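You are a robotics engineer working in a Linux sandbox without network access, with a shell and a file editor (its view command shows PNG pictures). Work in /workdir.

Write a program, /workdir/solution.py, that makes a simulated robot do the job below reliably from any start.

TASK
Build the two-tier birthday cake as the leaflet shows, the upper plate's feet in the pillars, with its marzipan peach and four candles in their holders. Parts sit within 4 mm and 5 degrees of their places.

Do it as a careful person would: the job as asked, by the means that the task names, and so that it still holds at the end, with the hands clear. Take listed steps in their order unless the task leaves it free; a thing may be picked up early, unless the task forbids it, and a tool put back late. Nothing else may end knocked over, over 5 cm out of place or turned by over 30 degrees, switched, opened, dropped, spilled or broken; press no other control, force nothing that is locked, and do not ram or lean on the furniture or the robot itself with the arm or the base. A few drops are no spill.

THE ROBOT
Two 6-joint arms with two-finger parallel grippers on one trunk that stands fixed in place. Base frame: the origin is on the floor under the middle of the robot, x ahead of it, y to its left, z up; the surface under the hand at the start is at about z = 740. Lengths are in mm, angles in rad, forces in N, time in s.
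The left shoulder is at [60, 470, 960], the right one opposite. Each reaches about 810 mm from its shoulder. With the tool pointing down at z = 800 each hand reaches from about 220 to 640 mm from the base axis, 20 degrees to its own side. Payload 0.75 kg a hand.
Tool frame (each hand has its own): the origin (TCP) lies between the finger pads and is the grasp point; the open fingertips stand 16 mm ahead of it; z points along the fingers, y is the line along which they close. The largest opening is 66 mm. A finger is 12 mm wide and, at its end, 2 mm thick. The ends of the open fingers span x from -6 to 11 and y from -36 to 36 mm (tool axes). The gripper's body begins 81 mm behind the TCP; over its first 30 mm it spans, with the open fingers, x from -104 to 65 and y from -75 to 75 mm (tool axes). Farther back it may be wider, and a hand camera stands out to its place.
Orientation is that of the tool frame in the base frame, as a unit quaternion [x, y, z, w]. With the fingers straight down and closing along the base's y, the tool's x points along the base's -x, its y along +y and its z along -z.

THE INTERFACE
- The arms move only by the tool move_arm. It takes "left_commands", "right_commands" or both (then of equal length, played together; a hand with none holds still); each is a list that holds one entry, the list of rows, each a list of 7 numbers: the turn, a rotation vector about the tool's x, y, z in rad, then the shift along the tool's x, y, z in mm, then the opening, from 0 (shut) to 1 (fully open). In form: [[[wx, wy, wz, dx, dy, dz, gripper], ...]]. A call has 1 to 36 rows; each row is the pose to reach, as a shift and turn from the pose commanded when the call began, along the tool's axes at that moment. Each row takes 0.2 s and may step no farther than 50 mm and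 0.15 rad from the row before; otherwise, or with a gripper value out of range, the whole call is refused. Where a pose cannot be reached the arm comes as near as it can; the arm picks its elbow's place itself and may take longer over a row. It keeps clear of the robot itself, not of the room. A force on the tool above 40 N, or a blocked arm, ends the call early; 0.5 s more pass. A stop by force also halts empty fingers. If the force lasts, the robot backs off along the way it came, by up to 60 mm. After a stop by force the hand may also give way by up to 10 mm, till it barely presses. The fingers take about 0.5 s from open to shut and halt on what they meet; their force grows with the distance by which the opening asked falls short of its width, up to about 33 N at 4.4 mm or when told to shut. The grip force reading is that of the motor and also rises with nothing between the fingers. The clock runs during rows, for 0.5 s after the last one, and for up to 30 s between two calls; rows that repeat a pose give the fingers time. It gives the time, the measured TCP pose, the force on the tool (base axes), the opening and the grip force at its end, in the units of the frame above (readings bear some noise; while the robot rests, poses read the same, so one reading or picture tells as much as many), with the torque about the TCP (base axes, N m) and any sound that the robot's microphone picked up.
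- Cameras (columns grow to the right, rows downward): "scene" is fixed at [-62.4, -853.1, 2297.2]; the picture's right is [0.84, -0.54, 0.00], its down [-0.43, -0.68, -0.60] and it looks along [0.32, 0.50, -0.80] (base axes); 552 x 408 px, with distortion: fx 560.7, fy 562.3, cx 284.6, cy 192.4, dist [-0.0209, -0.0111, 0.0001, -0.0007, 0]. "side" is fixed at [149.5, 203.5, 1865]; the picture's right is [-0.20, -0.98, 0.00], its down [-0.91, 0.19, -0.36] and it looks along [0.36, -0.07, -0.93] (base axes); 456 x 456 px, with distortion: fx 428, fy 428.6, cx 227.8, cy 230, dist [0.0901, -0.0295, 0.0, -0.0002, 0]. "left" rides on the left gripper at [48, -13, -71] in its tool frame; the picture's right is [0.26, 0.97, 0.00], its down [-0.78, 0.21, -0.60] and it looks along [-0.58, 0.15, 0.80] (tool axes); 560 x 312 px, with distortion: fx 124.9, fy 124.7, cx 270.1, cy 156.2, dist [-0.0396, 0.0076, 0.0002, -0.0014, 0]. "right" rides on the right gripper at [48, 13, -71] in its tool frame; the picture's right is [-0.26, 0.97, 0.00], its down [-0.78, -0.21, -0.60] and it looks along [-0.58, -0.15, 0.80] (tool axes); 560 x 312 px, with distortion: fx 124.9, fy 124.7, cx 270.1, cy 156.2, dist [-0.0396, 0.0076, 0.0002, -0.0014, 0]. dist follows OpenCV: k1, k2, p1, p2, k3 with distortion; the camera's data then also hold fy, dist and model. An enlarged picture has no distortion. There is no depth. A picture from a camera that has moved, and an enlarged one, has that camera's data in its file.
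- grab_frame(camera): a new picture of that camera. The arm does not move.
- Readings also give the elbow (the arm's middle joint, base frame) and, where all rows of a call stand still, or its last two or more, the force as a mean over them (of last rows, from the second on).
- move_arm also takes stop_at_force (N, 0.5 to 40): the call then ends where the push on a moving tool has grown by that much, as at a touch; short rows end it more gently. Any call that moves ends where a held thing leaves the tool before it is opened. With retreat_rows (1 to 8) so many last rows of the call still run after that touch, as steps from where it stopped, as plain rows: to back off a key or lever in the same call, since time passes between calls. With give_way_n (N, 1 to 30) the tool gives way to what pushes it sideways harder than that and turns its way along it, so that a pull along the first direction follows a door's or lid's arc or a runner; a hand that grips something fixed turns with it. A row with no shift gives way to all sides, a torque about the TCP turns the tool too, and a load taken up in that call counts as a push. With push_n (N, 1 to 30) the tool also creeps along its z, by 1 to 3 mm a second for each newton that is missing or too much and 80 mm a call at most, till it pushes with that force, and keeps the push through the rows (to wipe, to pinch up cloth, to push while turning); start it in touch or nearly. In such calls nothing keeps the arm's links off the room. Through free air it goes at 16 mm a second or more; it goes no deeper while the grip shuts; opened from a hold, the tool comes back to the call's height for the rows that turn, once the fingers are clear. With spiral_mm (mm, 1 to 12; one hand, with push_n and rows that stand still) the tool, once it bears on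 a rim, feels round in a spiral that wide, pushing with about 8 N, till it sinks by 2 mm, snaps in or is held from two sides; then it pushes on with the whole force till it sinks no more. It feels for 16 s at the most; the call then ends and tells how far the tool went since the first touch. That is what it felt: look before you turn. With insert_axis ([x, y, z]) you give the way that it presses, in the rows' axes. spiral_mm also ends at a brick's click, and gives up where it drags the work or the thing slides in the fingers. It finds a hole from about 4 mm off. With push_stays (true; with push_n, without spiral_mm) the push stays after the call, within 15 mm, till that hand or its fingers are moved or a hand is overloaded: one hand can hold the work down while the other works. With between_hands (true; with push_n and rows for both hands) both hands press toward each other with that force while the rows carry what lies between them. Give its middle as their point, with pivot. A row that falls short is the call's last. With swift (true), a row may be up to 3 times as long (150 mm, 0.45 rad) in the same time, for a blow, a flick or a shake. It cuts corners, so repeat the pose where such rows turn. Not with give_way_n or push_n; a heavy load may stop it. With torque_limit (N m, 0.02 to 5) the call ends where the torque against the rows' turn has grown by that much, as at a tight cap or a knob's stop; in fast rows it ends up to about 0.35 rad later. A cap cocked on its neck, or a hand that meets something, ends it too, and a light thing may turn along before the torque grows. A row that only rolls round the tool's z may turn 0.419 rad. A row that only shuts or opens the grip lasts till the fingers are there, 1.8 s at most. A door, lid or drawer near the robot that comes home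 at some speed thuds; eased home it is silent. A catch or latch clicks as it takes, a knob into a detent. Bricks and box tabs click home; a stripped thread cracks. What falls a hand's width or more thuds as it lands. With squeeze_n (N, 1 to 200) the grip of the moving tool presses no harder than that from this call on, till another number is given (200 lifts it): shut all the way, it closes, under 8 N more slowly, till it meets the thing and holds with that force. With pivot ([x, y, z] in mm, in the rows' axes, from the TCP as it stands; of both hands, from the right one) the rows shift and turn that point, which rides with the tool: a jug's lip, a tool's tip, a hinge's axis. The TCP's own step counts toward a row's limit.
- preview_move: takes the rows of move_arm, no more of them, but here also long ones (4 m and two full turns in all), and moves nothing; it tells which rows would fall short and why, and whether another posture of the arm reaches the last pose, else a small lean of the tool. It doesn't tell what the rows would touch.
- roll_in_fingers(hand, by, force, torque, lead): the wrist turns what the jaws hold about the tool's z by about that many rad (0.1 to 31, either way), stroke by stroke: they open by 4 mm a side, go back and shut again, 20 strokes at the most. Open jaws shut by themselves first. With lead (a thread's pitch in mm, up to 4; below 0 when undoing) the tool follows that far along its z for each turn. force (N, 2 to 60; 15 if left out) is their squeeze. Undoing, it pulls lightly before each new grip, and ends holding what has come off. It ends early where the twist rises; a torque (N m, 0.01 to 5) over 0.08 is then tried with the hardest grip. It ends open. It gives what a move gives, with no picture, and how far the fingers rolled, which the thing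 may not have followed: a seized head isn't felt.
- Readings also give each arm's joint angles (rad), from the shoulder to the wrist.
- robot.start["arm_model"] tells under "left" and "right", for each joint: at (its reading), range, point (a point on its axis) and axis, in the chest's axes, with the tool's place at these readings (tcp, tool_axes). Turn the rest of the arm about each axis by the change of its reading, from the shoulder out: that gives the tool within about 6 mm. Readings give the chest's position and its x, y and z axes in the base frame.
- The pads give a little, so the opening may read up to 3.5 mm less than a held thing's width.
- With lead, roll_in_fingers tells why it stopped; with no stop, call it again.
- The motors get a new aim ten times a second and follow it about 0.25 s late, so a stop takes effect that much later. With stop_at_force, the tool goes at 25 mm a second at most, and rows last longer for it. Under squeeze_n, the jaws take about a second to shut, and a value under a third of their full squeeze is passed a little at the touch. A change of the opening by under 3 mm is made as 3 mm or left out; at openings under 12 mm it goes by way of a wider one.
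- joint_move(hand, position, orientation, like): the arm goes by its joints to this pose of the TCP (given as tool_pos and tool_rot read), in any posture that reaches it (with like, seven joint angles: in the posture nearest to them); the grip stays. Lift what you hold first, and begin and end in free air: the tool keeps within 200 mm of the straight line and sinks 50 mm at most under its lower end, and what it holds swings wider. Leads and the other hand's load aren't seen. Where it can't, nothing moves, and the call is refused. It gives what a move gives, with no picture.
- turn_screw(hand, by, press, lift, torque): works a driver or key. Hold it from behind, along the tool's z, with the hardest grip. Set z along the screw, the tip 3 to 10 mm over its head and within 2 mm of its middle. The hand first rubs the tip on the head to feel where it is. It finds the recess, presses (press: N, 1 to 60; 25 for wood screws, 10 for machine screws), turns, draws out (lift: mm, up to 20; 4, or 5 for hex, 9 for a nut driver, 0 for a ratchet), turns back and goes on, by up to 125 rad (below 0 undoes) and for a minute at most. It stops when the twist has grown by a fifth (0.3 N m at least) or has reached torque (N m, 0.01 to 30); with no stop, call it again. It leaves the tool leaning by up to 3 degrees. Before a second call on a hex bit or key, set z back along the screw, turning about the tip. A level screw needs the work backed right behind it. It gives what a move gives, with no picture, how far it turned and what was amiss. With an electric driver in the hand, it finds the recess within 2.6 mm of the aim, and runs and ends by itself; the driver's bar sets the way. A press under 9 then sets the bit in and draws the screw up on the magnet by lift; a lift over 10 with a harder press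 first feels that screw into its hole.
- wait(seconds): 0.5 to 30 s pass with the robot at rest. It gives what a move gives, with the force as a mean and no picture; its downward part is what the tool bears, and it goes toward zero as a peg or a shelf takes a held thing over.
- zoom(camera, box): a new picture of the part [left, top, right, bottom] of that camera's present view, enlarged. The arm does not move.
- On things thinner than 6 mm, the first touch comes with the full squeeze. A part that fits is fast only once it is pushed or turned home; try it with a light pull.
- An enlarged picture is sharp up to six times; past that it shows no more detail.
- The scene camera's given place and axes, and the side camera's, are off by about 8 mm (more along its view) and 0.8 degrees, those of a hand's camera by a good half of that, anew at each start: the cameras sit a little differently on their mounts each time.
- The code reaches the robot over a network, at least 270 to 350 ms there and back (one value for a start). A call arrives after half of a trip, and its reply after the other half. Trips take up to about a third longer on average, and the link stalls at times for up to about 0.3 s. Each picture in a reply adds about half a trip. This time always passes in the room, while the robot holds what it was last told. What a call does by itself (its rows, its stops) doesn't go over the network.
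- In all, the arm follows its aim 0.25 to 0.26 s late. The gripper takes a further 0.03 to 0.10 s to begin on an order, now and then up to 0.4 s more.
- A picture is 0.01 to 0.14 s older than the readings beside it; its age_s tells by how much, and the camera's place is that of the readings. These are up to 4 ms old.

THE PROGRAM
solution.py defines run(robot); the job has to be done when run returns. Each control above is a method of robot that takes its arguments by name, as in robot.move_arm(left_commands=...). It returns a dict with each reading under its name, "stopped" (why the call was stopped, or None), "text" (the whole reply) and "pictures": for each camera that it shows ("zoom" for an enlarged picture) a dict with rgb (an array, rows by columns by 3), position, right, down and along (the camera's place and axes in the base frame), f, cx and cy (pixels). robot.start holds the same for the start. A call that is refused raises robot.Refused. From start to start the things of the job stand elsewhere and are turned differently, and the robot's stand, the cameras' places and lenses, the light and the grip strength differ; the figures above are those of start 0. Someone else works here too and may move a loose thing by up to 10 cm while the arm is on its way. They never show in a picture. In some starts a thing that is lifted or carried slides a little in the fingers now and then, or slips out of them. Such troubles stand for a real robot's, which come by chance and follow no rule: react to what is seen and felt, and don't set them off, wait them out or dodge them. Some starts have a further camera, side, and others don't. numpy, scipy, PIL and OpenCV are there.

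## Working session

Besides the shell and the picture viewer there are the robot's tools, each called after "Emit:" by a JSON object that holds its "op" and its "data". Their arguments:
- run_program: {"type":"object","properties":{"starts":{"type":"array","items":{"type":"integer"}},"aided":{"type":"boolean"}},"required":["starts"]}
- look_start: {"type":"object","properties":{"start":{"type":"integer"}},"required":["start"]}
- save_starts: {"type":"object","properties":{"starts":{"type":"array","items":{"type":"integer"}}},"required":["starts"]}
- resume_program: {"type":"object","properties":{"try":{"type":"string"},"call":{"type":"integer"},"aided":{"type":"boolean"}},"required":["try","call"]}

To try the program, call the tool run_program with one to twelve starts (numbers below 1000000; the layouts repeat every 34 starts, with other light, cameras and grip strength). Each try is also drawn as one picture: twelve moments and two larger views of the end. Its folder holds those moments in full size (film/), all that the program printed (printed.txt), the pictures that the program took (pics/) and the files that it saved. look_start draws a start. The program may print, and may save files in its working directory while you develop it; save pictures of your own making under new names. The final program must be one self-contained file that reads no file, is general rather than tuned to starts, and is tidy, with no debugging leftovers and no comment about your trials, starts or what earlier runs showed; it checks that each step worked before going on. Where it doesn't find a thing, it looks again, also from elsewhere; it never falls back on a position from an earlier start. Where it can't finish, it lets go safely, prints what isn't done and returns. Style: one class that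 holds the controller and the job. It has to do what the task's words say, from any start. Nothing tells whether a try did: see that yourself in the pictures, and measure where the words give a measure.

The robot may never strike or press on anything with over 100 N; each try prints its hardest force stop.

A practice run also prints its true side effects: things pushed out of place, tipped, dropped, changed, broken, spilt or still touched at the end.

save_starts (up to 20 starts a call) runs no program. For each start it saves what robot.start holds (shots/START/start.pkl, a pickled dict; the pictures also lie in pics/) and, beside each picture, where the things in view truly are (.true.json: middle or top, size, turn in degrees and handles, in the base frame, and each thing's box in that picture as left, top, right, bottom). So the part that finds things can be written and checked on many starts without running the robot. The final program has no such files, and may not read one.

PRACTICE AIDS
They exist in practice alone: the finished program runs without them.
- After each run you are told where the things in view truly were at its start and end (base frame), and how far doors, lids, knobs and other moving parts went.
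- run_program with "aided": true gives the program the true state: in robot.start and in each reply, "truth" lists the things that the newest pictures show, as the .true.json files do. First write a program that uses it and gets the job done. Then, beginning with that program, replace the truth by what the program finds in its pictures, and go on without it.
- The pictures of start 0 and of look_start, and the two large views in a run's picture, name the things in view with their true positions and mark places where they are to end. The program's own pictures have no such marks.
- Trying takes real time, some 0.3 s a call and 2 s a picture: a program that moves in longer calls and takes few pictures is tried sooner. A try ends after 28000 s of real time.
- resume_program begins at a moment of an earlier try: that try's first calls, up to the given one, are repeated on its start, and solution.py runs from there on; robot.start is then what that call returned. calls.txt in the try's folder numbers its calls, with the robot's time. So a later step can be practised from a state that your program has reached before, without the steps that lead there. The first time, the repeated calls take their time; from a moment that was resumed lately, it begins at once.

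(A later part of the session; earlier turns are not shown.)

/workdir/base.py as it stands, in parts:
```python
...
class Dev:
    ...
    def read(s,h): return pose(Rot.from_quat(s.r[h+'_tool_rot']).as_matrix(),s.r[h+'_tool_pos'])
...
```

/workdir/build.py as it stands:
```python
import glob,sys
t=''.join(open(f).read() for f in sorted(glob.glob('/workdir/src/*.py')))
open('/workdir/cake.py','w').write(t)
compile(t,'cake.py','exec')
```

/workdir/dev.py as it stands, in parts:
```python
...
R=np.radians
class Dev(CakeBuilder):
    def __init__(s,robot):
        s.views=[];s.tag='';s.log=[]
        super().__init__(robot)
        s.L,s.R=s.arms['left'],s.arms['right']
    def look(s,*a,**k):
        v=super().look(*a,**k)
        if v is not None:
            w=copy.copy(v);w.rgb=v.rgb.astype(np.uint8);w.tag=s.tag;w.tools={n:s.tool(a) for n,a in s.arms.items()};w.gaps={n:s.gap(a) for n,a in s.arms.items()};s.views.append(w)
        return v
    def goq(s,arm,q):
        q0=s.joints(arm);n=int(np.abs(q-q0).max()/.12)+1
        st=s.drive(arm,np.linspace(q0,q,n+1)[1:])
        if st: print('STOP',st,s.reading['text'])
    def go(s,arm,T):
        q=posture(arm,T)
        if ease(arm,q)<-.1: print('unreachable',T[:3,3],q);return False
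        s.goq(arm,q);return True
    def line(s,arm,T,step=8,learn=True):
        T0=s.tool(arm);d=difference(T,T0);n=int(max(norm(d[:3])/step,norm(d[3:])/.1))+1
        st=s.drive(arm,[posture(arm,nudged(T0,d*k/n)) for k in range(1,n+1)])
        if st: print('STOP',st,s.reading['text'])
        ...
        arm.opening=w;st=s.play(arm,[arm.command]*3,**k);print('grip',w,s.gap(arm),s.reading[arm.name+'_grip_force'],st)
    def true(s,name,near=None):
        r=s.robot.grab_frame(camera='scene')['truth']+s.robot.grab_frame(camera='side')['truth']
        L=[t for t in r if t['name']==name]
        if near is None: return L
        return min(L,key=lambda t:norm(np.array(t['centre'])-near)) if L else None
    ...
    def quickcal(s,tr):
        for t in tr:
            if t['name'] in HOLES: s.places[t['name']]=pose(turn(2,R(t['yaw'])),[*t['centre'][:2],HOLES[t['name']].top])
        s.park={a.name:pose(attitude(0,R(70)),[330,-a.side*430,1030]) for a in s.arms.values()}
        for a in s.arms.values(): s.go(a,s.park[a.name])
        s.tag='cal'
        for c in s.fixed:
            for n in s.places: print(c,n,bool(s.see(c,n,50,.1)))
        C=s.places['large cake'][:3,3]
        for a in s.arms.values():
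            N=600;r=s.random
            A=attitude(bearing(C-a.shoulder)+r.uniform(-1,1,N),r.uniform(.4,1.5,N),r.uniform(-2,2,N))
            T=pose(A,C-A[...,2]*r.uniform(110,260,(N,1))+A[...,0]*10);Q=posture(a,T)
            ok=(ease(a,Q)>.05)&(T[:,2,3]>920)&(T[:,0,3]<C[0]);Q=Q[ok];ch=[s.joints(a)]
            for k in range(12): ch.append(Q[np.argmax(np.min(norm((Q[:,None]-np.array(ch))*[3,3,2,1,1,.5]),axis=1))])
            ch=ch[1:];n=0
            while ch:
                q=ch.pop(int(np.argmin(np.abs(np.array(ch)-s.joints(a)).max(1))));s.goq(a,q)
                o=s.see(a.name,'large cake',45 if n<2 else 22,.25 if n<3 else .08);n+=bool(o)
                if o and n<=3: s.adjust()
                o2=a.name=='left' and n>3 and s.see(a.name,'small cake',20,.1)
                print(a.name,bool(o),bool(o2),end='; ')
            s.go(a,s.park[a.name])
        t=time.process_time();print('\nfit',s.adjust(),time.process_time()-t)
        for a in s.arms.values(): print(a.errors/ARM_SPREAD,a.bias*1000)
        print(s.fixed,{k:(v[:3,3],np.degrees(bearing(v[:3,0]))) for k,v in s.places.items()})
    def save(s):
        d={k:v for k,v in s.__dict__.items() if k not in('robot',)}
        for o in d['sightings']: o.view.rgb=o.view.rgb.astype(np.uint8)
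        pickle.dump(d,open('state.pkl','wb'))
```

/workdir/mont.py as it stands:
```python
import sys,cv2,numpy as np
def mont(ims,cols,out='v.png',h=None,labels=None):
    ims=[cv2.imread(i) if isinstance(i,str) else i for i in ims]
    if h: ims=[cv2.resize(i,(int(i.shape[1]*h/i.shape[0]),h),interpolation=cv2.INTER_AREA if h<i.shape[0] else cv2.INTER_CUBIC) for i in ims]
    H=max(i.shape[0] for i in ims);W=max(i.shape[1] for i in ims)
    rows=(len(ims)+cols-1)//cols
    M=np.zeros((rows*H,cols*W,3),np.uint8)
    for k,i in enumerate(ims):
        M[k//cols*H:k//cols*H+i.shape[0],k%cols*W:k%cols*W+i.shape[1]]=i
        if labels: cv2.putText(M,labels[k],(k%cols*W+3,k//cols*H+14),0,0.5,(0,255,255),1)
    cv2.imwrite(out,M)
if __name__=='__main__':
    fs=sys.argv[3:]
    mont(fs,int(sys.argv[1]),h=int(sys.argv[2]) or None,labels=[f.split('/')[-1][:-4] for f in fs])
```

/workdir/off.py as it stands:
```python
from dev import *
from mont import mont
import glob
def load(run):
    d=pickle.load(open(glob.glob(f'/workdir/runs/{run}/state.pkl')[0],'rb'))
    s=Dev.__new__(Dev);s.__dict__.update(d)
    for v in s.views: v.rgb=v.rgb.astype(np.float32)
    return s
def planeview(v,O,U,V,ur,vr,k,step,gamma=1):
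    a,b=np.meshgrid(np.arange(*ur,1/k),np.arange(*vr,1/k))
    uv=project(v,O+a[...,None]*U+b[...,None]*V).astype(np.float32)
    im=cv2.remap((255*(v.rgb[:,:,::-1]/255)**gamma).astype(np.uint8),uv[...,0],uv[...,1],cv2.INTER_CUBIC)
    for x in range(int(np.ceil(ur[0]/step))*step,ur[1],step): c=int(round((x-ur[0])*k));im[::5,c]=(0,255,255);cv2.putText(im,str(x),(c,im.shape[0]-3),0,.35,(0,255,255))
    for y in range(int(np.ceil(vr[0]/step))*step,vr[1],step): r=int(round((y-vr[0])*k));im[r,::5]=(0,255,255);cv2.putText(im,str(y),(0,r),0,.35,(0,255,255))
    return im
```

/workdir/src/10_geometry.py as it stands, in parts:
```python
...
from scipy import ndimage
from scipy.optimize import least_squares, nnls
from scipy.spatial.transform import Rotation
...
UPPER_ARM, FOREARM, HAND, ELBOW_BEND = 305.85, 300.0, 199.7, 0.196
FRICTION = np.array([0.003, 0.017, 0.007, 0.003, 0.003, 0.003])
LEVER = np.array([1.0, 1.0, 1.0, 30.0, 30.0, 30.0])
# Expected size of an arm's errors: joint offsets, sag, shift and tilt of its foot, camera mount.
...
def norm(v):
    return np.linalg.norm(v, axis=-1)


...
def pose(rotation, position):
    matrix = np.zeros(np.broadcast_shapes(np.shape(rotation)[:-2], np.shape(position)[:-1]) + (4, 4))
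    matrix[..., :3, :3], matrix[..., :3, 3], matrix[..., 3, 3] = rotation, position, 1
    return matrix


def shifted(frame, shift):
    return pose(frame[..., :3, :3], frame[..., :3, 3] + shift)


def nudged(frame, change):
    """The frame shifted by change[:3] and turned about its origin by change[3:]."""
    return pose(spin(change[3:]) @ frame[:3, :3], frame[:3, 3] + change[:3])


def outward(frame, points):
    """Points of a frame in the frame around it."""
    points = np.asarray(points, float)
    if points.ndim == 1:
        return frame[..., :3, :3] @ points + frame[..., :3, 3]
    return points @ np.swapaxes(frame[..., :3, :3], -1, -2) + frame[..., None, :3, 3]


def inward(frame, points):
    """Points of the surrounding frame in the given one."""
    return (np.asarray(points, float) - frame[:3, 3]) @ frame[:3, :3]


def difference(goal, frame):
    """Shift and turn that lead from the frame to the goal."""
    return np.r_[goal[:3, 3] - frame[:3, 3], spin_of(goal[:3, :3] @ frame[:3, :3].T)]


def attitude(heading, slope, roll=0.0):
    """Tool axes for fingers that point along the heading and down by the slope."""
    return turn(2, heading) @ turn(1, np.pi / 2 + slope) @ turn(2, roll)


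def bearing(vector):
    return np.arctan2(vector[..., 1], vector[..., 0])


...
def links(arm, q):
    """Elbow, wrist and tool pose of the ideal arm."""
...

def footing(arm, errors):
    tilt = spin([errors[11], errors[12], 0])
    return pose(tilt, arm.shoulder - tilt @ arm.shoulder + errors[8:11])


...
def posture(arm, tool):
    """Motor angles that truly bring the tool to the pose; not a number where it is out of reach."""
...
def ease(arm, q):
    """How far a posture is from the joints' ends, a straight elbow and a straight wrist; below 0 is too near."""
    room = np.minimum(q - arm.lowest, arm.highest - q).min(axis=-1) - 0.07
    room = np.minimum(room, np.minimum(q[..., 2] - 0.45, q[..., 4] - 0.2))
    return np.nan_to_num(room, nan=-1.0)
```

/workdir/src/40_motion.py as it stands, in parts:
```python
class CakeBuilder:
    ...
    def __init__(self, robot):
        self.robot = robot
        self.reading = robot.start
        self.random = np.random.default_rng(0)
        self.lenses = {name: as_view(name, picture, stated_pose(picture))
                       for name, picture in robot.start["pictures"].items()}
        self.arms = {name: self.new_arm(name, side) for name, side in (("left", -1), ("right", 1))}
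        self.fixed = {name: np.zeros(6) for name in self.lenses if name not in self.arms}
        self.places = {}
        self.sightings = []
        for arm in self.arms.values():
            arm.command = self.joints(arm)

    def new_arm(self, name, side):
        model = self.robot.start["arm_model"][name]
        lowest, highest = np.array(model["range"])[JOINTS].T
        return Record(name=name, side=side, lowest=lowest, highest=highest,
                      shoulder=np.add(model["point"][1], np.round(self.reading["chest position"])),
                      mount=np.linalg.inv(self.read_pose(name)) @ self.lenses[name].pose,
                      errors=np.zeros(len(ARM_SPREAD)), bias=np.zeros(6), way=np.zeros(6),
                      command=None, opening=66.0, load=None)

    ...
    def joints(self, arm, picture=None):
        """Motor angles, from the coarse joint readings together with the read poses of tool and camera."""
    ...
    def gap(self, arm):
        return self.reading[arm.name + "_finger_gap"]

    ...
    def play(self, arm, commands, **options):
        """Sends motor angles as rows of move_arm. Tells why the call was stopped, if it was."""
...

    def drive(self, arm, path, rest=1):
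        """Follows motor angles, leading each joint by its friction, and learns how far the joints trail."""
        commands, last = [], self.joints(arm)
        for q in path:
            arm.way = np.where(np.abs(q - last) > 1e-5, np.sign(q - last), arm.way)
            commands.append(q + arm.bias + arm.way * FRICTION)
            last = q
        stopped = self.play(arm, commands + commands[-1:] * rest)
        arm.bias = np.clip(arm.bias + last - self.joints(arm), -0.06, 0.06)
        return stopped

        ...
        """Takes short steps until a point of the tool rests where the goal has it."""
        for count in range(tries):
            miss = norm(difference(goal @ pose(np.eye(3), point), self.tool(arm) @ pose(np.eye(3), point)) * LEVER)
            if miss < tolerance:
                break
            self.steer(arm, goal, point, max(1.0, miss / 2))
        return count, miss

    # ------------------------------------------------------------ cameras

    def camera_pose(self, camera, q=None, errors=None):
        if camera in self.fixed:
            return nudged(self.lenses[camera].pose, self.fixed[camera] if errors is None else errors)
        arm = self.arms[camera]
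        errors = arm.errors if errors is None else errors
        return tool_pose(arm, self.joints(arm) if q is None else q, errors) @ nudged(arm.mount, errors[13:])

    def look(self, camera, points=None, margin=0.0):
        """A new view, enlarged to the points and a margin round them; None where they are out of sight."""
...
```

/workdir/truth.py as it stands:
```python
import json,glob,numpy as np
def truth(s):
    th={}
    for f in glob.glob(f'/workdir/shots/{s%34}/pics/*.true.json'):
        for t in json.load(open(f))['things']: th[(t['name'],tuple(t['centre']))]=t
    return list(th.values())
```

Emit:
{"op": "run_program", "data": {"starts": [20]}}

```text
start 20: the program ran to its end; ended at 151 s after 134 calls; force stops 0; side effects: none; picture: runs/011_start20/film.png
truly, at the start (base frame, mm): cake pillar middle [428.0, 344.0, 803.0], turned -117.0 degrees; cake pillar middle [405.0, 300.0, 803.0], turned -117.0 degrees; cake pillar middle [472.0, 321.0, 803.0], turned -117.0 degrees; cake pillar middle [449.0, 277.0, 803.0], turned -117.0 degrees; small cake middle [635.0, 451.0, 804.0], turned -58.0 degrees; candle holder middle [603.0, -272.0, 748.0], turned 136.0 degrees; birthday candle middle [509.0, -113.0, 776.0], turned -90.0 degrees; candle holder middle [556.0, -157.0, 748.0], turned 124.0 degrees; birthday candle middle [509.0, -158.0, 776.0], turned -90.0 degrees; candle holder middle [410.0, -287.0, 747.0], turned 175.0 degrees; birthday candle middle [509.0, -203.0, 776.0], turned -90.0 degrees; candle holder middle [386.0, -240.0, 748.0], turned -21.0 degrees; birthday candle middle [509.0, -248.0, 776.0], turned -90.0 degrees; marzipan peach middle [419.0, -223.0, 761.0], turned -27.0 degrees; large cake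 middle [529.0, 80.0, 781.0], turned -90.0 degrees; candle block middle [484.0, -200.0, 753.0], turned -90.0 degrees
truly, at the end (base frame, mm): cake pillar middle [428.0, 344.0, 803.0], turned -117.0 degrees; cake pillar middle [405.0, 300.0, 803.0], turned -117.0 degrees; cake pillar middle [472.0, 321.0, 803.0], turned -117.0 degrees; cake pillar middle [449.0, 277.0, 803.0], turned -117.0 degrees; small cake middle [635.0, 451.0, 804.0], turned -58.0 degrees; candle holder middle [603.0, -272.0, 748.0], turned 136.0 degrees; birthday candle middle [509.0, -113.0, 776.0], turned -90.0 degrees; candle holder middle [556.0, -157.0, 748.0], turned 124.0 degrees; birthday candle middle [509.0, -158.0, 776.0], turned -90.0 degrees; candle holder middle [410.0, -287.0, 747.0], turned 175.0 degrees; birthday candle middle [509.0, -203.0, 776.0], turned -90.0 degrees; candle holder middle [386.0, -240.0, 748.0], turned -21.0 degrees; birthday candle middle [509.0, -248.0, 776.0], turned -90.0 degrees; marzipan peach middle [419.0, -223.0, 761.0], turned -27.0 degrees; large cake middle [529.0, 80.0, 781.0], turned -90.0 degrees; pillar block middle [439.0, 311.0, 760.0], turned -117.0 degrees
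time: 28.5
left_tool_pos: [544.5, 131.2, 991.8]
left_tool_rot: [0.165, 0.94, -0.048, 0.294]
left_contact_force: [1.7, -1.8, 4.5]
left_ft_torque: [0.02, -0.15, -0.08]
left_finger_gap: 65.9
left_grip_force: 0.0
left_joint angles: [0.674, 0.461, 0.0, 1.265, -0.251, 0.857, 0.435]
left_elbow: [205.9, 354.0, 1202.1]
right_tool_pos: [326.8, -430.3, 1030.1]
right_tool_rot: [0.001, 0.984, 0.006, 0.175]
right_contact_force: [4.3, 1.0, -0.9]
right_ft_torque: [-0.02, 0.04, 0.03]
right_finger_gap: 65.9
right_grip_force: 0.0
right_joint angles: [0.187, -0.518, 0.0, 2.197, -0.058, 1.115, 0.204]
right_elbow: [-34.9, -488.0, 1249.8]
chest position: [0.1, 0.1, 959.8]
chest axes: [[1.0, 0.0, 0.0], [0.0, 1.0, 0.0], [0.0, 0.0, 1.0]] 0.5217933654785156
0.49086451530456543
jm big e [ 3.3 -3.   1.3  0.1  1.5  2.1] [0.9 1.1 2.1 3.2 1.7 2.4] pos [0.3  0.2  0.29] [2.21 1.47 1.16] dt 2.3000000000000007
jm 1.5 e [ 2.  -4.2 -4.   2.3 -0.5  2.8] [0.6 1.3 2.4 1.4 3.6 1.6] pos [0.23 0.27 0.55] [1.7  2.14 1.72] dt 1.0
zero e [ 2.2 -4.9 -8.1 -0.4  3.9  4.9] [0.1 0.8 0.2 0.1 0.1 0.1] pos [0.05 0.1  0.42] [0.28 0.58 0.08] dt 1.1999999999999957
ramp 0.3 e [ 2.2 -5.9 -6.2 -4.3  1.6  6.3] [0.5 1.1 0.9 1.8 1.8 0.8] pos [0.37 0.26 0.56] [0.67 2.48 0.91] dt 1.0999999999999943
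ramp 0.6 e [ 1.2 -5.9 -4.2 -0.  -0.3  2. ] [0.3 1.3 1.8 1.9 1.5 1.6] pos [0.29 0.19 0.64] [0.52 2.34 0.72] dt 1.0
ramp 1.0 e [ 1.8 -5.3 -4.9  0.9  0.7  2.3] [1.4 1.8 2.3 1.6 4.9 1.6] pos [0.81 0.41 1.08] [3.06 3.86 1.18] dt 1.0
ramp 1.5 e [ 1.8 -2.1 -7.4 -0.5  1.8  3.6] [1.  1.8 1.5 1.9 2.5 2.7] pos [0.39 0.31 0.84] [2.38 1.72 1.36] dt 1.0999999999999943
ramp 3.0 e [ 2.6 -5.6 -2.4  0.5 -0.7  4.3] [1.2 2.2 2.5 2.6 2.7 2.3] pos [0.47 0.82 1.15] [2.38 3.59 2.06] dt 1.1999999999999886
```

```bash
cd /workdir
cat > solution.py <<'E'
import sys,os; sys.path.insert(0,'/workdir')
from dev import *
def run(robot):
    s=Dev(robot);log=[];r=s.random
    def jm(a,q,tag):
        T=links(a,q)[2];q0=s.joints(a);u0=a.command.copy();t=s.reading['time']
        s.reading=robot.joint_move(hand=a.name,position=T[:3,3].tolist(),orientation=Rotation.from_matrix(T[:3,:3]).as_quat().tolist(),like=np.insert(q,2,0).tolist());a.command=q.copy()
        log.append((a.name,tag,q0,u0,q.copy(),s.joints(a),np.array(s.reading[a.name+'_contact_force']),s.reading['time']-t))
    park={a.name:posture(a,pose(attitude(0,R(70)),[330,-a.side*430,1030])) for a in s.arms.values()}
    for a in s.arms.values(): jm(a,park[a.name],-1)
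    for n,(a,h,sl,p) in enumerate(((s.L,-30,50,[570,50,960]),(s.L,-20,85,[450,270,920]),(s.L,-10,25,[600,350,930]),(s.R,20,75,[500,-200,860]),(s.R,50,35,[500,50,960]))):
        q=posture(a,pose(attitude(R(h),R(sl)),p));jm(a,q,-1)
        for k in range(26):
            w=r.choice([-1,1],6);st=r.choice([.004,.008,.02,.06])
            cur=s.joints(a);w=np.where(np.abs(cur+w*st-q)>.07,-w,w)
            jm(a,cur+w*(st+np.array([3,20,8,3,3,3])/1000)+np.array([0,-.022,-.012,0,-.002,0]),n)
        if n==2: jm(a,park['left'],-1)
    pickle.dump(log,open('log.pkl','wb'))
E
```

```text
(no output)
```

Emit:
{"op": "run_program", "data": {"starts": [20,13]}}

```text
start 20: the program ran to its end; ended at 170 s after 138 calls; force stops 0; side effects: none; picture: runs/012_start20/film.png
truly, at the start (base frame, mm): cake pillar middle [428.0, 344.0, 803.0], turned -117.0 degrees; cake pillar middle [405.0, 300.0, 803.0], turned -117.0 degrees; cake pillar middle [472.0, 321.0, 803.0], turned -117.0 degrees; cake pillar middle [449.0, 277.0, 803.0], turned -117.0 degrees; small cake middle [635.0, 451.0, 804.0], turned -58.0 degrees; candle holder middle [603.0, -272.0, 748.0], turned 136.0 degrees; birthday candle middle [509.0, -113.0, 776.0], turned -90.0 degrees; candle holder middle [556.0, -157.0, 748.0], turned 124.0 degrees; birthday candle middle [509.0, -158.0, 776.0], turned -90.0 degrees; candle holder middle [410.0, -287.0, 747.0], turned 175.0 degrees; birthday candle middle [509.0, -203.0, 776.0], turned -90.0 degrees; candle holder middle [386.0, -240.0, 748.0], turned -21.0 degrees; birthday candle middle [509.0, -248.0, 776.0], turned -90.0 degrees; marzipan peach middle [419.0, -223.0, 761.0], turned -27.0 degrees; large cake middle [529.0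, 80.0, 781.0], turned -90.0 degrees; candle block middle [484.0, -200.0, 753.0], turned -90.0 degrees
truly, at the end (base frame, mm): cake pillar middle [428.0, 344.0, 803.0], turned -117.0 degrees; cake pillar middle [405.0, 300.0, 803.0], turned -117.0 degrees; cake pillar middle [472.0, 321.0, 803.0], turned -117.0 degrees; cake pillar middle [449.0, 277.0, 803.0], turned -117.0 degrees; small cake middle [635.0, 451.0, 804.0], turned -58.0 degrees; candle holder middle [603.0, -272.0, 748.0], turned 136.0 degrees; birthday candle middle [509.0, -113.0, 776.0], turned -90.0 degrees; candle holder middle [556.0, -157.0, 748.0], turned 124.0 degrees; birthday candle middle [509.0, -158.0, 776.0], turned -90.0 degrees; candle holder middle [410.0, -287.0, 747.0], turned 175.0 degrees; birthday candle middle [509.0, -203.0, 776.0], turned -90.0 degrees; candle holder middle [386.0, -240.0, 748.0], turned -21.0 degrees; birthday candle middle [509.0, -248.0, 776.0], turned -90.0 degrees; marzipan peach middle [419.0, -223.0, 761.0], turned -27.0 degrees; large cake middle [529.0, 80.0, 781.0], turned -90.0 degrees; pillar block middle [439.0, 311.0, 760.0], turned -117.0 degrees

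start 13: the program ran to its end; ended at 169 s after 138 calls; force stops 0; side effects: none; picture: runs/012_start13/film.png
truly, at the start (base frame, mm): cake pillar middle [533.0, 293.0, 803.0], turned -102.0 degrees; cake pillar middle [523.0, 244.0, 803.0], turned -102.0 degrees; cake pillar middle [582.0, 282.0, 803.0], turned -102.0 degrees; cake pillar middle [572.0, 233.0, 803.0], turned -102.0 degrees; small cake middle [599.0, 428.0, 804.0], turned -91.0 degrees; candle holder middle [643.0, -231.0, 748.0], turned 145.0 degrees; birthday candle middle [569.0, -138.0, 776.0], turned -92.0 degrees; candle holder middle [527.0, -414.0, 748.0], turned 98.0 degrees; birthday candle middle [567.0, -183.0, 776.0], turned -92.0 degrees; candle holder middle [562.0, -422.0, 748.0], turned 116.0 degrees; birthday candle middle [565.0, -228.0, 776.0], turned -92.0 degrees; candle holder middle [457.0, -389.0, 748.0], turned 93.0 degrees; birthday candle middle [564.0, -273.0, 776.0], turned -92.0 degrees; marzipan peach middle [386.0, -246.0, 749.0], turned 137.0 degrees; large cake middle [579.0, 30.0, 781.0], turned -90.0 degrees; pillar block middle [552.0, 263.0, 760.0], turned -102.0 degrees
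truly, at the end (base frame, mm): cake pillar middle [533.0, 293.0, 803.0], turned -102.0 degrees; cake pillar middle [523.0, 244.0, 803.0], turned -102.0 degrees; cake pillar middle [582.0, 282.0, 803.0], turned -102.0 degrees; cake pillar middle [572.0, 233.0, 803.0], turned -102.0 degrees; small cake middle [599.0, 428.0, 804.0], turned -91.0 degrees; candle holder middle [643.0, -231.0, 748.0], turned 145.0 degrees; birthday candle middle [569.0, -138.0, 776.0], turned -92.0 degrees; candle holder middle [527.0, -414.0, 748.0], turned 98.0 degrees; birthday candle middle [567.0, -183.0, 776.0], turned -92.0 degrees; candle holder middle [562.0, -422.0, 748.0], turned 116.0 degrees; birthday candle middle [565.0, -228.0, 776.0], turned -92.0 degrees; candle holder middle [457.0, -389.0, 748.0], turned 93.0 degrees; birthday candle middle [564.0, -273.0, 776.0], turned -92.0 degrees; marzipan peach middle [386.0, -246.0, 749.0], turned 137.0 degrees; large cake middle [579.0, 30.0, 781.0], turned -90.0 degrees; pillar block middle [552.0, 263.0, 760.0], turned -102.0 degrees
```

```bash
cd /workdir; python3 - <<'E'
import pickle,numpy as np
np.set_printoptions(precision=1,suppress=True,linewidth=200)
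for run in ('012_start20','012_start13'):
    L=pickle.load(open(f'runs/{run}/log.pkl','rb'))
    for n in range(5):
        M=[l for l in L if l[1]==n];q0,u0,u,q=[np.array([m[i] for m in M])*1000 for i in (2,3,4,5)]
        e=u-q;dq=q-q0;out=[]
        for j in range(6):
            k=np.abs(dq[:,j])>1.5;A=np.c_[np.ones(k.sum()),np.sign(dq[k,j]),dq[k,j]/60];c=np.linalg.lstsq(A,e[k,j],rcond=None)[0]
            out.append('%5.1f±%4.1f d%4.1f s%3.1f'%(*c,np.std(A@c-e[k,j])))
        print(n,' | '.join(out),(q.mean(0)/1000))
    print([round(l[7],1) for l in L if l[1]<0])
E
```

```text
0   0.2± 2.4 d 0.3 s0.8 | -30.8±14.2 d12.8 s13.3 |  -6.1± 4.9 d 3.4 s4.6 |  -1.0±-1.0 d 6.8 s4.3 |  -3.3± 1.8 d 5.2 s5.1 |   0.0± 2.7 d 3.0 s4.0 [ 0.7  0.7  1.  -0.2  0.8  0.3]
1   0.0± 3.3 d 0.1 s0.8 | -21.9±19.7 d 2.1 s1.4 |  -5.2± 5.9 d 3.2 s2.4 |   0.6± 2.0 d 3.1 s1.7 |  -2.4± 4.7 d 2.4 s2.5 |  -0.2± 4.1 d 1.2 s2.4 [ 0.5  0.3  1.7 -0.   1.1  0.2]
2   0.0± 3.0 d 0.7 s1.1 | -21.5±19.9 d 0.5 s0.9 |  -4.3± 4.8 d 6.3 s4.2 |  -1.9± 4.0 d-4.2 s7.9 |   5.0± 4.5 d 3.5 s4.2 |   3.9± 5.1 d-4.7 s10.0 [ 0.2  0.3  2.  -2.9  0.3  3. ]
3   0.2± 3.2 d 0.5 s0.9 | -24.5±20.3 d 0.4 s1.7 |  -5.3± 4.4 d 4.1 s3.6 |  -1.0± 2.9 d-0.3 s2.7 |  -2.2± 3.5 d 1.9 s3.2 |   0.2± 1.4 d 4.3 s3.0 [ 0.6  0.5  1.5 -0.1  0.8  0.3]
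4  -0.0± 2.4 d 0.5 s0.9 | -29.4±18.8 d 4.0 s9.4 |  -8.3± 7.7 d 0.0 s2.4 |   0.6± 4.6 d-3.5 s7.6 |  -3.0± 1.9 d 6.3 s4.3 |  -0.4± 4.5 d-5.9 s7.6 [ 0.9  0.7  1.2  0.   0.3 -0. ]
[1.8, 1.9, 2.4, 1.7, 4.4, 4.3, 2.2, 1.5]
0  -0.0± 3.6 d-1.3 s0.9 | -28.6±17.5 d 3.9 s8.9 |  -7.6± 7.5 d 1.1 s2.9 |  -0.3±-1.2 d 8.7 s3.3 |  -2.5± 1.7 d 3.8 s3.1 |   0.0± 0.3 d 4.0 s3.9 [ 0.7  0.7  1.  -0.2  0.8  0.3]
1   0.3± 3.0 d 0.9 s1.2 | -21.4±18.2 d-0.2 s1.9 |  -6.0± 5.8 d 5.4 s3.0 |   0.0± 3.7 d 0.1 s2.4 |  -1.2± 2.7 d 1.7 s3.2 |   0.7± 2.2 d-0.2 s2.8 [ 0.5  0.3  1.7 -0.   1.1  0.1]
2  -0.1± 3.5 d-0.4 s1.2 | -20.7±17.5 d 0.6 s1.3 |  -5.6± 6.3 d 3.9 s4.0 |  -1.5± 5.8 d-5.0 s7.6 |   4.5± 2.5 d 1.8 s4.8 |   1.8± 4.0 d-0.5 s7.4 [ 0.2  0.3  2.  -3.   0.3  3. ]
3  -0.4± 2.0 d 1.7 s0.9 | -25.1±20.8 d-0.8 s1.4 |  -5.6± 6.7 d 1.0 s2.6 |   0.7± 1.1 d 3.9 s3.3 |  -3.3± 2.6 d 2.5 s3.8 |  -0.4± 4.6 d-1.5 s4.2 [ 0.6  0.5  1.5 -0.1  0.8  0.3]
4  -0.4± 2.4 d 0.1 s0.9 | -27.5±21.6 d 0.4 s1.2 |  -8.5± 8.2 d-0.9 s2.3 |   3.0± 1.1 d-0.5 s7.1 |  -3.0± 1.9 d 7.4 s3.4 |  -1.6± 3.1 d-4.1 s7.0 [ 0.8  0.7  1.2 -0.   0.3  0. ]
[2.0, 1.8, 2.4, 1.9, 4.4, 4.3, 2.2, 1.6]
```

```bash
cd /workdir; python3 - <<'E'
from off import *
s=load('006_start13')
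np.set_printoptions(precision=1,suppress=True,linewidth=200)
for run in ('012_start20','012_start13'):
    L=pickle.load(open(f'runs/{run}/log.pkl','rb'))
    for n in range(5):
        M=[l for l in L if l[1]==n];q0,u0,u,q=[np.array([m[i] for m in M])*1000 for i in (2,3,4,5)];a=s.arms[M[0][0]]
        e=u-q;dq=q-q0;res=np.zeros_like(e);ok=(np.abs(dq)>1.2).all(1)
        for j in range(6):
            A=np.c_[np.ones(len(e)),np.sign(dq[:,j])];c=least_squares(lambda c:(A@c-e[:,j])[ok],[0,0],loss='soft_l1').x;res[:,j]=e[:,j]-A@c
        C=np.array([difference(links(a,(x-r)/1000)[2],links(a,x/1000)[2]) for x,r in zip(q,res)])*[1,1,1,1000,1000,1000]
        bad=np.abs(res[:,1])>8
        print(n,ok.sum(),C[ok&~bad].std(0).round(2))
        for i in np.flatnonzero(bad): print('   bad',dq[i],e[i],M[i][6],round(M[i][7],1), norm(difference(links(a,u[i]/1000)[2],links(a,q[i]/1000)[2])[:3]))
E
```

```text
0 23 [0.8 0.7 1.8 3.4 5.4 2.2]
   bad [  4.    2.6 -15.3  -1.8  -1.4  -8.7] [  3.  -48.6  -8.7  -5.2  -7.6   1.7] [-0.7  1.5 -6.3] 1.2 36.579437884014574
   bad [ -5.7   2.9 -19.9   4.   15.4   0.2] [ -1.3 -48.9  -4.1 -11.  -10.4   6.8] [-3.8  2.5 -8.3] 1.1 36.04940969366925
   bad [ 4.2  1.6 -8.1  4.6  7.  -3.7] [  2.8 -47.6 -15.9   2.4  -2.   -3.3] [-0.2  1.1 -6.6] 1.1 38.823759991320856
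   bad [ 5.2 -0.6 -7.3 -1.8 -5.  10. ] [  1.8 -45.4 -16.7   8.8  -4.   -3. ] [ 0.2  1.9 -6. ] 1.1 37.92901127471354
1 21 [0.9 0.4 1.  2.1 4.1 2.1]
2 22 [0.9 0.4 1.4 7.4 4.5 3.8]
3 22 [0.9 0.6 1.1 2.4 3.5 2.1]
4 22 [0.4 0.6 1.  4.5 3.9 2.8]
   bad [-8.2  0.5  0.4 -7.3 -8.8  8.7] [ -2.8 -50.5   3.6  -3.7  -4.2   2.3] [11.9 14.  -3.9] 1.2 33.34360566227953
   bad [-9.7  2.3  1.8 -0.4  9.7 -1.3] [ -1.3 -52.3   2.2 -10.6  -0.7  12.3] [14.7 15.4 -3.7] 1.2 34.485966815433805
   bad [  9.7   1.2   2.7 -19.   14.   -2.8] [  1.3 -51.2   1.3   8.   -5.   -8.2] [15.1 14.9 -2.9] 1.1 34.852644771334425
0 21 [0.4 0.5 1.  2.3 3.1 2.2]
   bad [ 2.4  4.2 -9.  -0.2 -4.  -9. ] [  4.6 -50.2 -15.   -6.8  -5.    2. ] [-0.1  1.3 -5.2] 1.0 40.101016939415786
   bad [ -2.4   1.4 -12.6 -10.    7.7   9.9] [ -4.6 -47.4 -11.4   3.   -2.7  -2.9] [-4.6  3.2 -7.9] 1.1 36.80085614499173
   bad [ 3.7  1.3 -7.6  4.   4.8 -1.8] [  3.3 -47.3 -16.4   3.    0.2  -5.2] [-3.5  3.3 -7.6] 1.1 38.47093078319498
1 20 [0.9 0.5 1.  2.5 3.6 2.5]
2 23 [1.1 0.5 1.2 2.3 3.1 2.2]
3 23 [0.6 0.5 0.8 2.5 2.8 3. ]
4 20 [0.4 0.5 0.7 3.3 3.9 2.5]
   bad [-8.5  0.4  3.7 -6.   9.6  4. ] [ -2.5 -50.4   0.3  -5.   -0.6   7. ] [14.5 15.7 -4.3] 1.2 34.04713768870625
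   bad [  8.9   0.4   4.2 -20.7   7.1   0.5] [  2.1 -50.4  -0.2   9.7   1.9 -11.5] [16.  16.  -4.1] 1.1 33.78897369125944
```

```bash
cd /workdir; python3 - <<'E'
from off import *
s=load('006_start13')
np.set_printoptions(precision=2,suppress=True,linewidth=200)
F=np.array([3,20,8,3,3,3]);B=np.array([0,-22,-12,0,-2,0])
rows=[]
for run in ('012_start20','012_start13'):
    L=pickle.load(open(f'runs/{run}/log.pkl','rb'))
    for n in range(5):
        M=[l for l in L if l[1]==n];q0,u0,u,q=[np.array([m[i] for m in M])*1000 for i in (2,3,4,5)];a=s.arms[M[0][0]]
        w=np.sign(u-q0-B);st=np.round(np.abs(u-q0-B)-F)[:,0];e=u-q;res=np.zeros_like(e);ok=st>10;cs=[]
        for j in range(6):
            A=np.c_[np.ones(len(e)),w[:,j]];c=np.linalg.lstsq(A[ok],e[ok,j],rcond=None)[0];res[:,j]=e[:,j]-A@c;cs.append(c)
        C=np.array([difference(links(a,(x-r)/1000)[2],links(a,x/1000)[2]) for x,r in zip(q,res)])*[1,1,1,1000,1000,1000]
        print(n,ok.sum(),C[ok].std(0,ddof=2),' '.join('%5.1f±%4.1f'%tuple(c) for c in cs))
        if n in(1,3): rows+=[(t,r*x) for t,r,x in zip(st,res,w)]
for t in (4,8,20,60): print(t,np.mean([r[1] for r in rows if r[0]==t],0),np.std([r[1] for r in rows if r[0]==t],0))
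L=pickle.load(open('runs/011_start20/log.pkl','rb'));a=s.L
for l in L[:24]: print(l[0],difference(l[4],links(a,l[1])[2])*[1,1,1,1e3,1e3,1e3],(l[1]-l[2])*1e3)
E
```

```text
0 12 [0.32 0.22 0.59 2.34 3.03 2.5 ]   0.0± 2.6 -29.4±23.8  -6.1± 7.9  -1.3± 4.7  -4.0± 7.1   0.4± 5.7
1 14 [0.46 0.28 0.71 1.96 2.41 2.45]   0.1± 3.6 -21.7±21.4  -5.2± 8.8   0.7± 4.4  -2.3± 6.5   0.3± 5.1
2 17 [0.47 0.29 0.71 6.84 3.11 3.3 ]   0.2± 3.6 -21.5±20.2  -5.6± 9.4  -0.6± 3.5   4.1± 7.5   2.4± 5.8
3 14 [0.42 0.29 0.35 1.16 2.24 2.18]   0.2± 3.6 -23.7±20.8  -6.3± 7.9  -1.1± 2.9  -0.3± 5.6   0.9± 4.4
4 13 [0.34 0.37 0.8  2.4  3.84 3.07]   0.2± 2.8 -28.0±22.5  -7.3± 8.1  -1.9± 6.1  -2.8± 6.4   2.0± 3.0
0 12 [0.5  0.5  1.21 3.14 3.3  2.59]   0.1± 2.6 -27.7±21.5  -7.4± 8.8  -1.8± 5.4  -2.6± 5.1   1.0± 4.0
1 14 [0.32 0.2  0.62 2.08 1.87 2.55]   0.4± 3.9 -20.9±18.3  -5.7±10.1  -0.2± 3.9  -1.2± 4.6   0.4± 2.3
2 17 [0.25 0.46 0.47 2.96 2.35 2.67]  -0.1± 3.2 -20.6±17.9  -6.5± 9.6  -0.9± 4.5   3.7± 5.1   0.9± 5.0
3 14 [0.52 0.46 0.61 2.71 2.08 3.04]  -0.8± 3.2 -24.4±20.2  -5.3± 7.5   2.2± 4.4  -2.7± 4.7  -1.7± 4.4
4 13 [0.41 0.38 0.73 3.15 2.86 2.3 ]  -0.3± 2.6 -27.6±21.9  -7.6± 7.3   0.7± 3.8  -3.2± 6.6   0.2± 2.7
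4 [-0.62 -1.76 -4.2  -1.35 -1.01 -0.37] [1.29 2.12 2.81 3.34 3.52 2.55]
8 [-0.72  0.07 -1.19 -1.26 -1.04 -1.39] [1.22 2.1  2.53 3.34 3.53 3.99]
20 [ 0.01 -0.22 -0.71 -0.89 -0.51 -0.8 ] [0.89 1.41 2.02 2.24 2.81 3.85]
60 [-0.01  0.14  0.46  0.58  0.33  0.52] [0.77 1.3  2.41 2.34 2.46 2.73]
jm big [ 1.44  1.42 -1.35  1.24 -0.22  0.55] [ 2.52 -1.82  0.54  1.73  3.32  3.97]
jm big [ 2.04  1.32 -1.25  5.25 -2.87 -0.05] [ 2.52 -3.82  1.54  5.73  1.32  1.97]
jm big [ 1.64  1.12 -1.25  0.66 -0.13  2.43] [ 2.52 -3.82  1.54 -0.27  1.32  1.97]
jm big [ 1.44  1.52 -1.45  2.54 -0.46  3.02] [ 2.52 -1.82 -1.46 -0.27  3.32  1.97]
jm big [ 1.54  1.02 -0.95 -0.64  0.11 -0.03] [ 4.52 -1.82  0.54 -3.27  1.32  5.97]
jm big [ 2.04  1.12 -0.75  1.58  1.66  0.46] [ 4.52 -5.82  5.54 -1.27 -0.68  5.97]
jm big [ 1.34  1.22 -0.65 -3.1   0.54  1.26] [ 4.52 -1.82  0.54 -5.27  3.32  3.97]
jm big [ 1.74  1.52 -1.35  0.32 -2.01  2.53] [ 2.52 -1.82 -1.46  1.73  4.32 -0.03]
jm big [ 1.34  0.82 -0.75  2.2  -2.34  3.12] [ 1.52 -3.82  3.54  3.73 -0.68 -1.03]
jm big [ 1.24  1.12 -1.45  0.07 -0.03  4.31] [ 2.52 -3.82  0.54 -0.27 -0.68 -0.03]
jm 1.5 [ 0.74  1.46 -3.16  3.53  4.22  2.19] [ 3.12 -4.22 -2.66 -0.07  0.12  0.17]
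jm 1.5 [-0.26  2.21 -5.06 10.24  8.48  3.44] [ 2.73 -5.62 -3.86  1.14 -6.08  1.37]
jm 1.5 [ 0.15  2.05 -4.57 10.12  6.94  2.55] [ 3.33 -6.02 -3.06  2.34 -5.28  2.57]
jm 1.5 [ 0.16  1.68 -4.48  8.44  7.63  0.98] [ 1.93 -5.42 -2.26  3.54 -4.47 -0.22]
jm 1.5 [ 0.47  1.82 -3.5   7.97  4.21  0.19] [ 0.53 -3.82 -1.46  4.74 -3.67  0.98]
jm 1.5 [ 0.58  1.55 -4.41 10.13  4.8   0.09] [ 1.13 -6.21 -1.65  3.94 -2.87  2.18]
jm 1.5 [ 0.6   1.38 -3.43  7.76  1.72 -1.29] [ 1.73 -4.61 -0.85  3.14 -2.07  3.38]
jm 1.5 [ 0.02  1.61 -3.54  9.35  2.41  0.49] [ 0.33 -3.01 -4.05  4.34 -1.27  2.58]
jm 1.5 [ 0.54  1.84 -4.26  9.6   3.34 -0.19] [ 0.93 -4.41 -3.25  2.54 -0.47  2.78]
jm 1.5 [ 0.07  1.56 -3.48  7.31  4.13  0.13] [ 1.53 -2.81 -4.45  1.75  0.33  3.98]
jm 1.5 [-0.1   1.78 -3.9   7.78  3.07 -2.35] [ 2.13 -1.2  -6.65  0.95  3.13  3.19]
jm 1.5 [ 0.23  1.8  -4.63  7.36  3.55 -1.48] [ 2.73 -3.6  -5.85  0.15  3.93  4.39]
jm 1.5 [ 0.46  1.82 -3.75  5.27  2.37 -2.95] [ 3.33 -4.   -7.05  0.35  4.73  5.59]
jm 1.5 [-0.1   1.93 -4.08  5.49  3.3  -3.64] [ 2.93 -2.4  -8.25  1.55  5.53  4.79]
```

```bash
cd /workdir
python3 - <<'E'
p='src/40_motion.py';t=open(p).read()
a=t.index('    def drive(');b=t.index('    # ------------------------------------------------------------ cameras')
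t=t[:a]+'''    def lead(self, arm, q, way):
        """The command that brings the joints to q against their friction and weight."""
        return q + droop(arm, q) + arm.bias + way * arm.friction

    def drive(self, arm, path):
        """Follows a path of motor angles through free air."""
        ways = np.clip(np.diff(np.vstack([self.joints(arm), path]), axis=0) / SCATTER, -1, 1)
        return self.play(arm, [self.lead(arm, q, way) for q, way in zip(path, ways)])

    def send(self, arm, command):
        frame = links(arm, command)[2]
        self.reading = self.robot.joint_move(hand=arm.name, position=frame[:3, 3].tolist(),
                                             orientation=Rotation.from_matrix(frame[:3, :3]).as_quat().tolist(),
                                             like=np.insert(command, 2, 0.0).tolist())
        arm.command = command

    def step(self, arm, q, learn=1.0):
        """A short, exact move. Takes up the joints' slack first, and learns from where they come to rest."""
        start = self.joints(arm)
        way = np.clip((q - start) / SCATTER, -1, 1)
        taut = self.lead(arm, start, 0.7 * way)
        if np.max((taut - arm.command) * way) > 0.008:
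            self.send(arm, taut)
        self.send(arm, self.lead(arm, q, way))
        miss = learn * np.clip(q - self.joints(arm), -0.012, 0.012)
        arm.bias += 0.4 * miss
        arm.friction = np.clip(arm.friction + 0.1 * miss * way, 0.6 * FRICTION, 1.5 * FRICTION)

    def relax(self, arm):
        self.send(arm, self.lead(arm, self.joints(arm), 0.0))

'''+t[b:]
t=t.replace("way=np.zeros(6),","friction=FRICTION.copy(),").replace("            arm.command = self.joints(arm)\n","            self.relax(arm)\n")
open(p,'w').write(t)
p='src/10_geometry.py';t=open(p).read()
t=t.replace("import least_squares, nnls","import least_squares").replace("FRICTION = np.array([0.003, 0.017, 0.007, 0.003, 0.003, 0.003])\nLEVER = np.array([1.0, 1.0, 1.0, 30.0, 30.0, 30.0])","FRICTION = np.array([3.2, 20.0, 7.5, 4.0, 5.0, 4.0]) / 1000\nSCATTER = np.array([0.7, 0.7, 1.2, 2.0, 2.0, 2.5]) / 1000\nSOFTNESS = np.array([0.0, 47.5, 19.0, 45.0, 45.0, 0.0]) / 1e6")
t=t.replace('''def footing(''','''def droop(arm, q):
    """How far a command has to lie from the motor angles q for the soft joints to carry the arm."""
    _, wrist, tool = links(arm, q + np.vstack([np.zeros(6), 1e-3 * np.eye(6)]))
    height = (wrist[:, 2] + tool[:, 2, 3]) / 2
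    return SOFTNESS * (height[1:] - height[0]) / 1e-3


def footing(''')
open(p,'w').write(t)
p='dev.py';t=open(p).read()
a=t.index('    def line(');b=t.index('    def true(')
t=t[:a]+'''    def line(s,arm,T,step=15,learn=1.,pr=False):
        T0=s.tool(arm);d=difference(T,T0);n=int(max(norm(d[:3])/step,norm(d[3:])/.15)+.8) or 1
        for k in range(1,n+1):
            G=nudged(T0,d*k/n);s.to(arm,G,learn,pr)
    def to(s,arm,G,learn=1.,pr=True):
        s.step(arm,posture(arm,G),learn);e=difference(s.tool(arm),G)
        if pr: print('  z%.1f'%G[2,3],e[:3].round(1),'%.1fdeg'%np.degrees(norm(e[3:])),s.reading[arm.name+'_contact_force'],s.gap(arm))
        if s.reading['stopped']: print('STOP',s.reading['stopped'])
        return e
    def grip(s,arm,w,**k):
        arm.opening=w;st=s.play(arm,[arm.command]*3,**k);print('grip',w,s.gap(arm),s.reading[arm.name+'_grip_force'],st)
    def watch(s,a,P,dist=(140,260),elev=(-.1,.3),az=None):
        N=4000;r=s.random
        h=(bearing(P-a.shoulder)+r.uniform(-.5,.5,N)) if az is None else az+r.uniform(-.15,.15,N)
        d=attitude(h,r.uniform(*elev,N))[...,2];D=r.uniform(*dist,(N,1));E=P-d*D
        A=attitude(h+r.uniform(-.8,.8,N),r.uniform(-.3,1.5,N),r.uniform(-1,1,N));T=pose(A,E-A@a.mount[:3,3]);Q=posture(a,T)
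        C=T@a.mount;loc=np.einsum('nji,nj->ni',C[:,:3,:3],d);tl=np.einsum('nji,nj->ni',A,d)
        ok=(ease(a,Q)>.05)&(loc[:,2]>.72)&(np.abs(tl[:,1])<.25)&(tl[:,0]>-.3)&(T[:,2,3]>880)
        i=np.flatnonzero(ok)[np.argmin(D[ok,0])];s.goq(a,Q[i]);s.relax(a)
'''+t[b:]
t=t.replace('''class Dev(CakeBuilder):
    def __init__(s,robot):
        s.views=[];s.tag='';s.log=[]
        super().__init__(robot)''','''class Dev(CakeBuilder):
    def __init__(s,robot,run=None):
        if run:
            s.__dict__.update(pickle.load(open(f'/workdir/runs/{run}/state.pkl','rb')));s.robot=robot;s.views=[];return
        s.views=[];s.tag='';s.log=[]
        super().__init__(robot)''')
t=t.replace("s.goq(a,q)\n                o=s.see","s.goq(a,q);s.relax(a)\n                o=s.see")
open(p,'w').write(t)
E
python3 build.py
cat > solution.py <<'E'
import sys,os; sys.path.insert(0,'/workdir')
from dev import *
from truth import truth
def run(robot):
    s=Dev(robot);tr=truth(13);a=s.L;t0=time.time()
    try:
        s.quickcal(tr);print(time.time()-t0)
        s.tag='pil'
        P=np.array([523.,244,848]);A=attitude(R(-35),R(45));T=pose(A,P-A@[3,0,5])
        for c in s.fixed: s.look(c,[552,263,820],70)
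        s.go(a,pose(attitude(R(-25),R(80)),[552,263,950]));s.relax(a);s.look('left',[552,263,850],50)
        s.go(a,shifted(T,[0,0,60]));s.grip(a,40);s.relax(a);s.look('left',P,40)
        for z in (40,25,12,6,3,0): s.to(a,shifted(T,[0,0,z]))
        s.look('left',P,25);s.relax(a);print(difference(s.tool(a),T));s.grip(a,0);print(difference(s.tool(a),T));s.look('left',P,25)
        T=s.tool(a)
        for z in (5,15,30,45,60): s.to(a,shifted(T,[0,0,z]))
        print(s.true('cake pillar',P))
        s.T=T;s.hold=inward(T,[523,244,860]),T[2,:3].copy()
        G=pose(attitude(R(-50),R(45)),[480,60,1030]);s.go(a,shifted(T,[0,0,150]));s.go(a,G);s.relax(a)
        Pm=outward(s.tool(a),s.hold[0]-57*s.hold[1]);s.tag='prof';s.watch(s.R,Pm,elev=(-.05,.05))
        s.look('right',Pm,65);s.look('right',Pm+[0,0,35],5);s.look('right',Pm-[0,0,35],5);s.look('left',Pm,30);s.look('scene',Pm,30)
        print(Pm,s.true('cake pillar',Pm));robot.wait(seconds=.5)
    finally: s.save()
E
```

```text
(no output)
```

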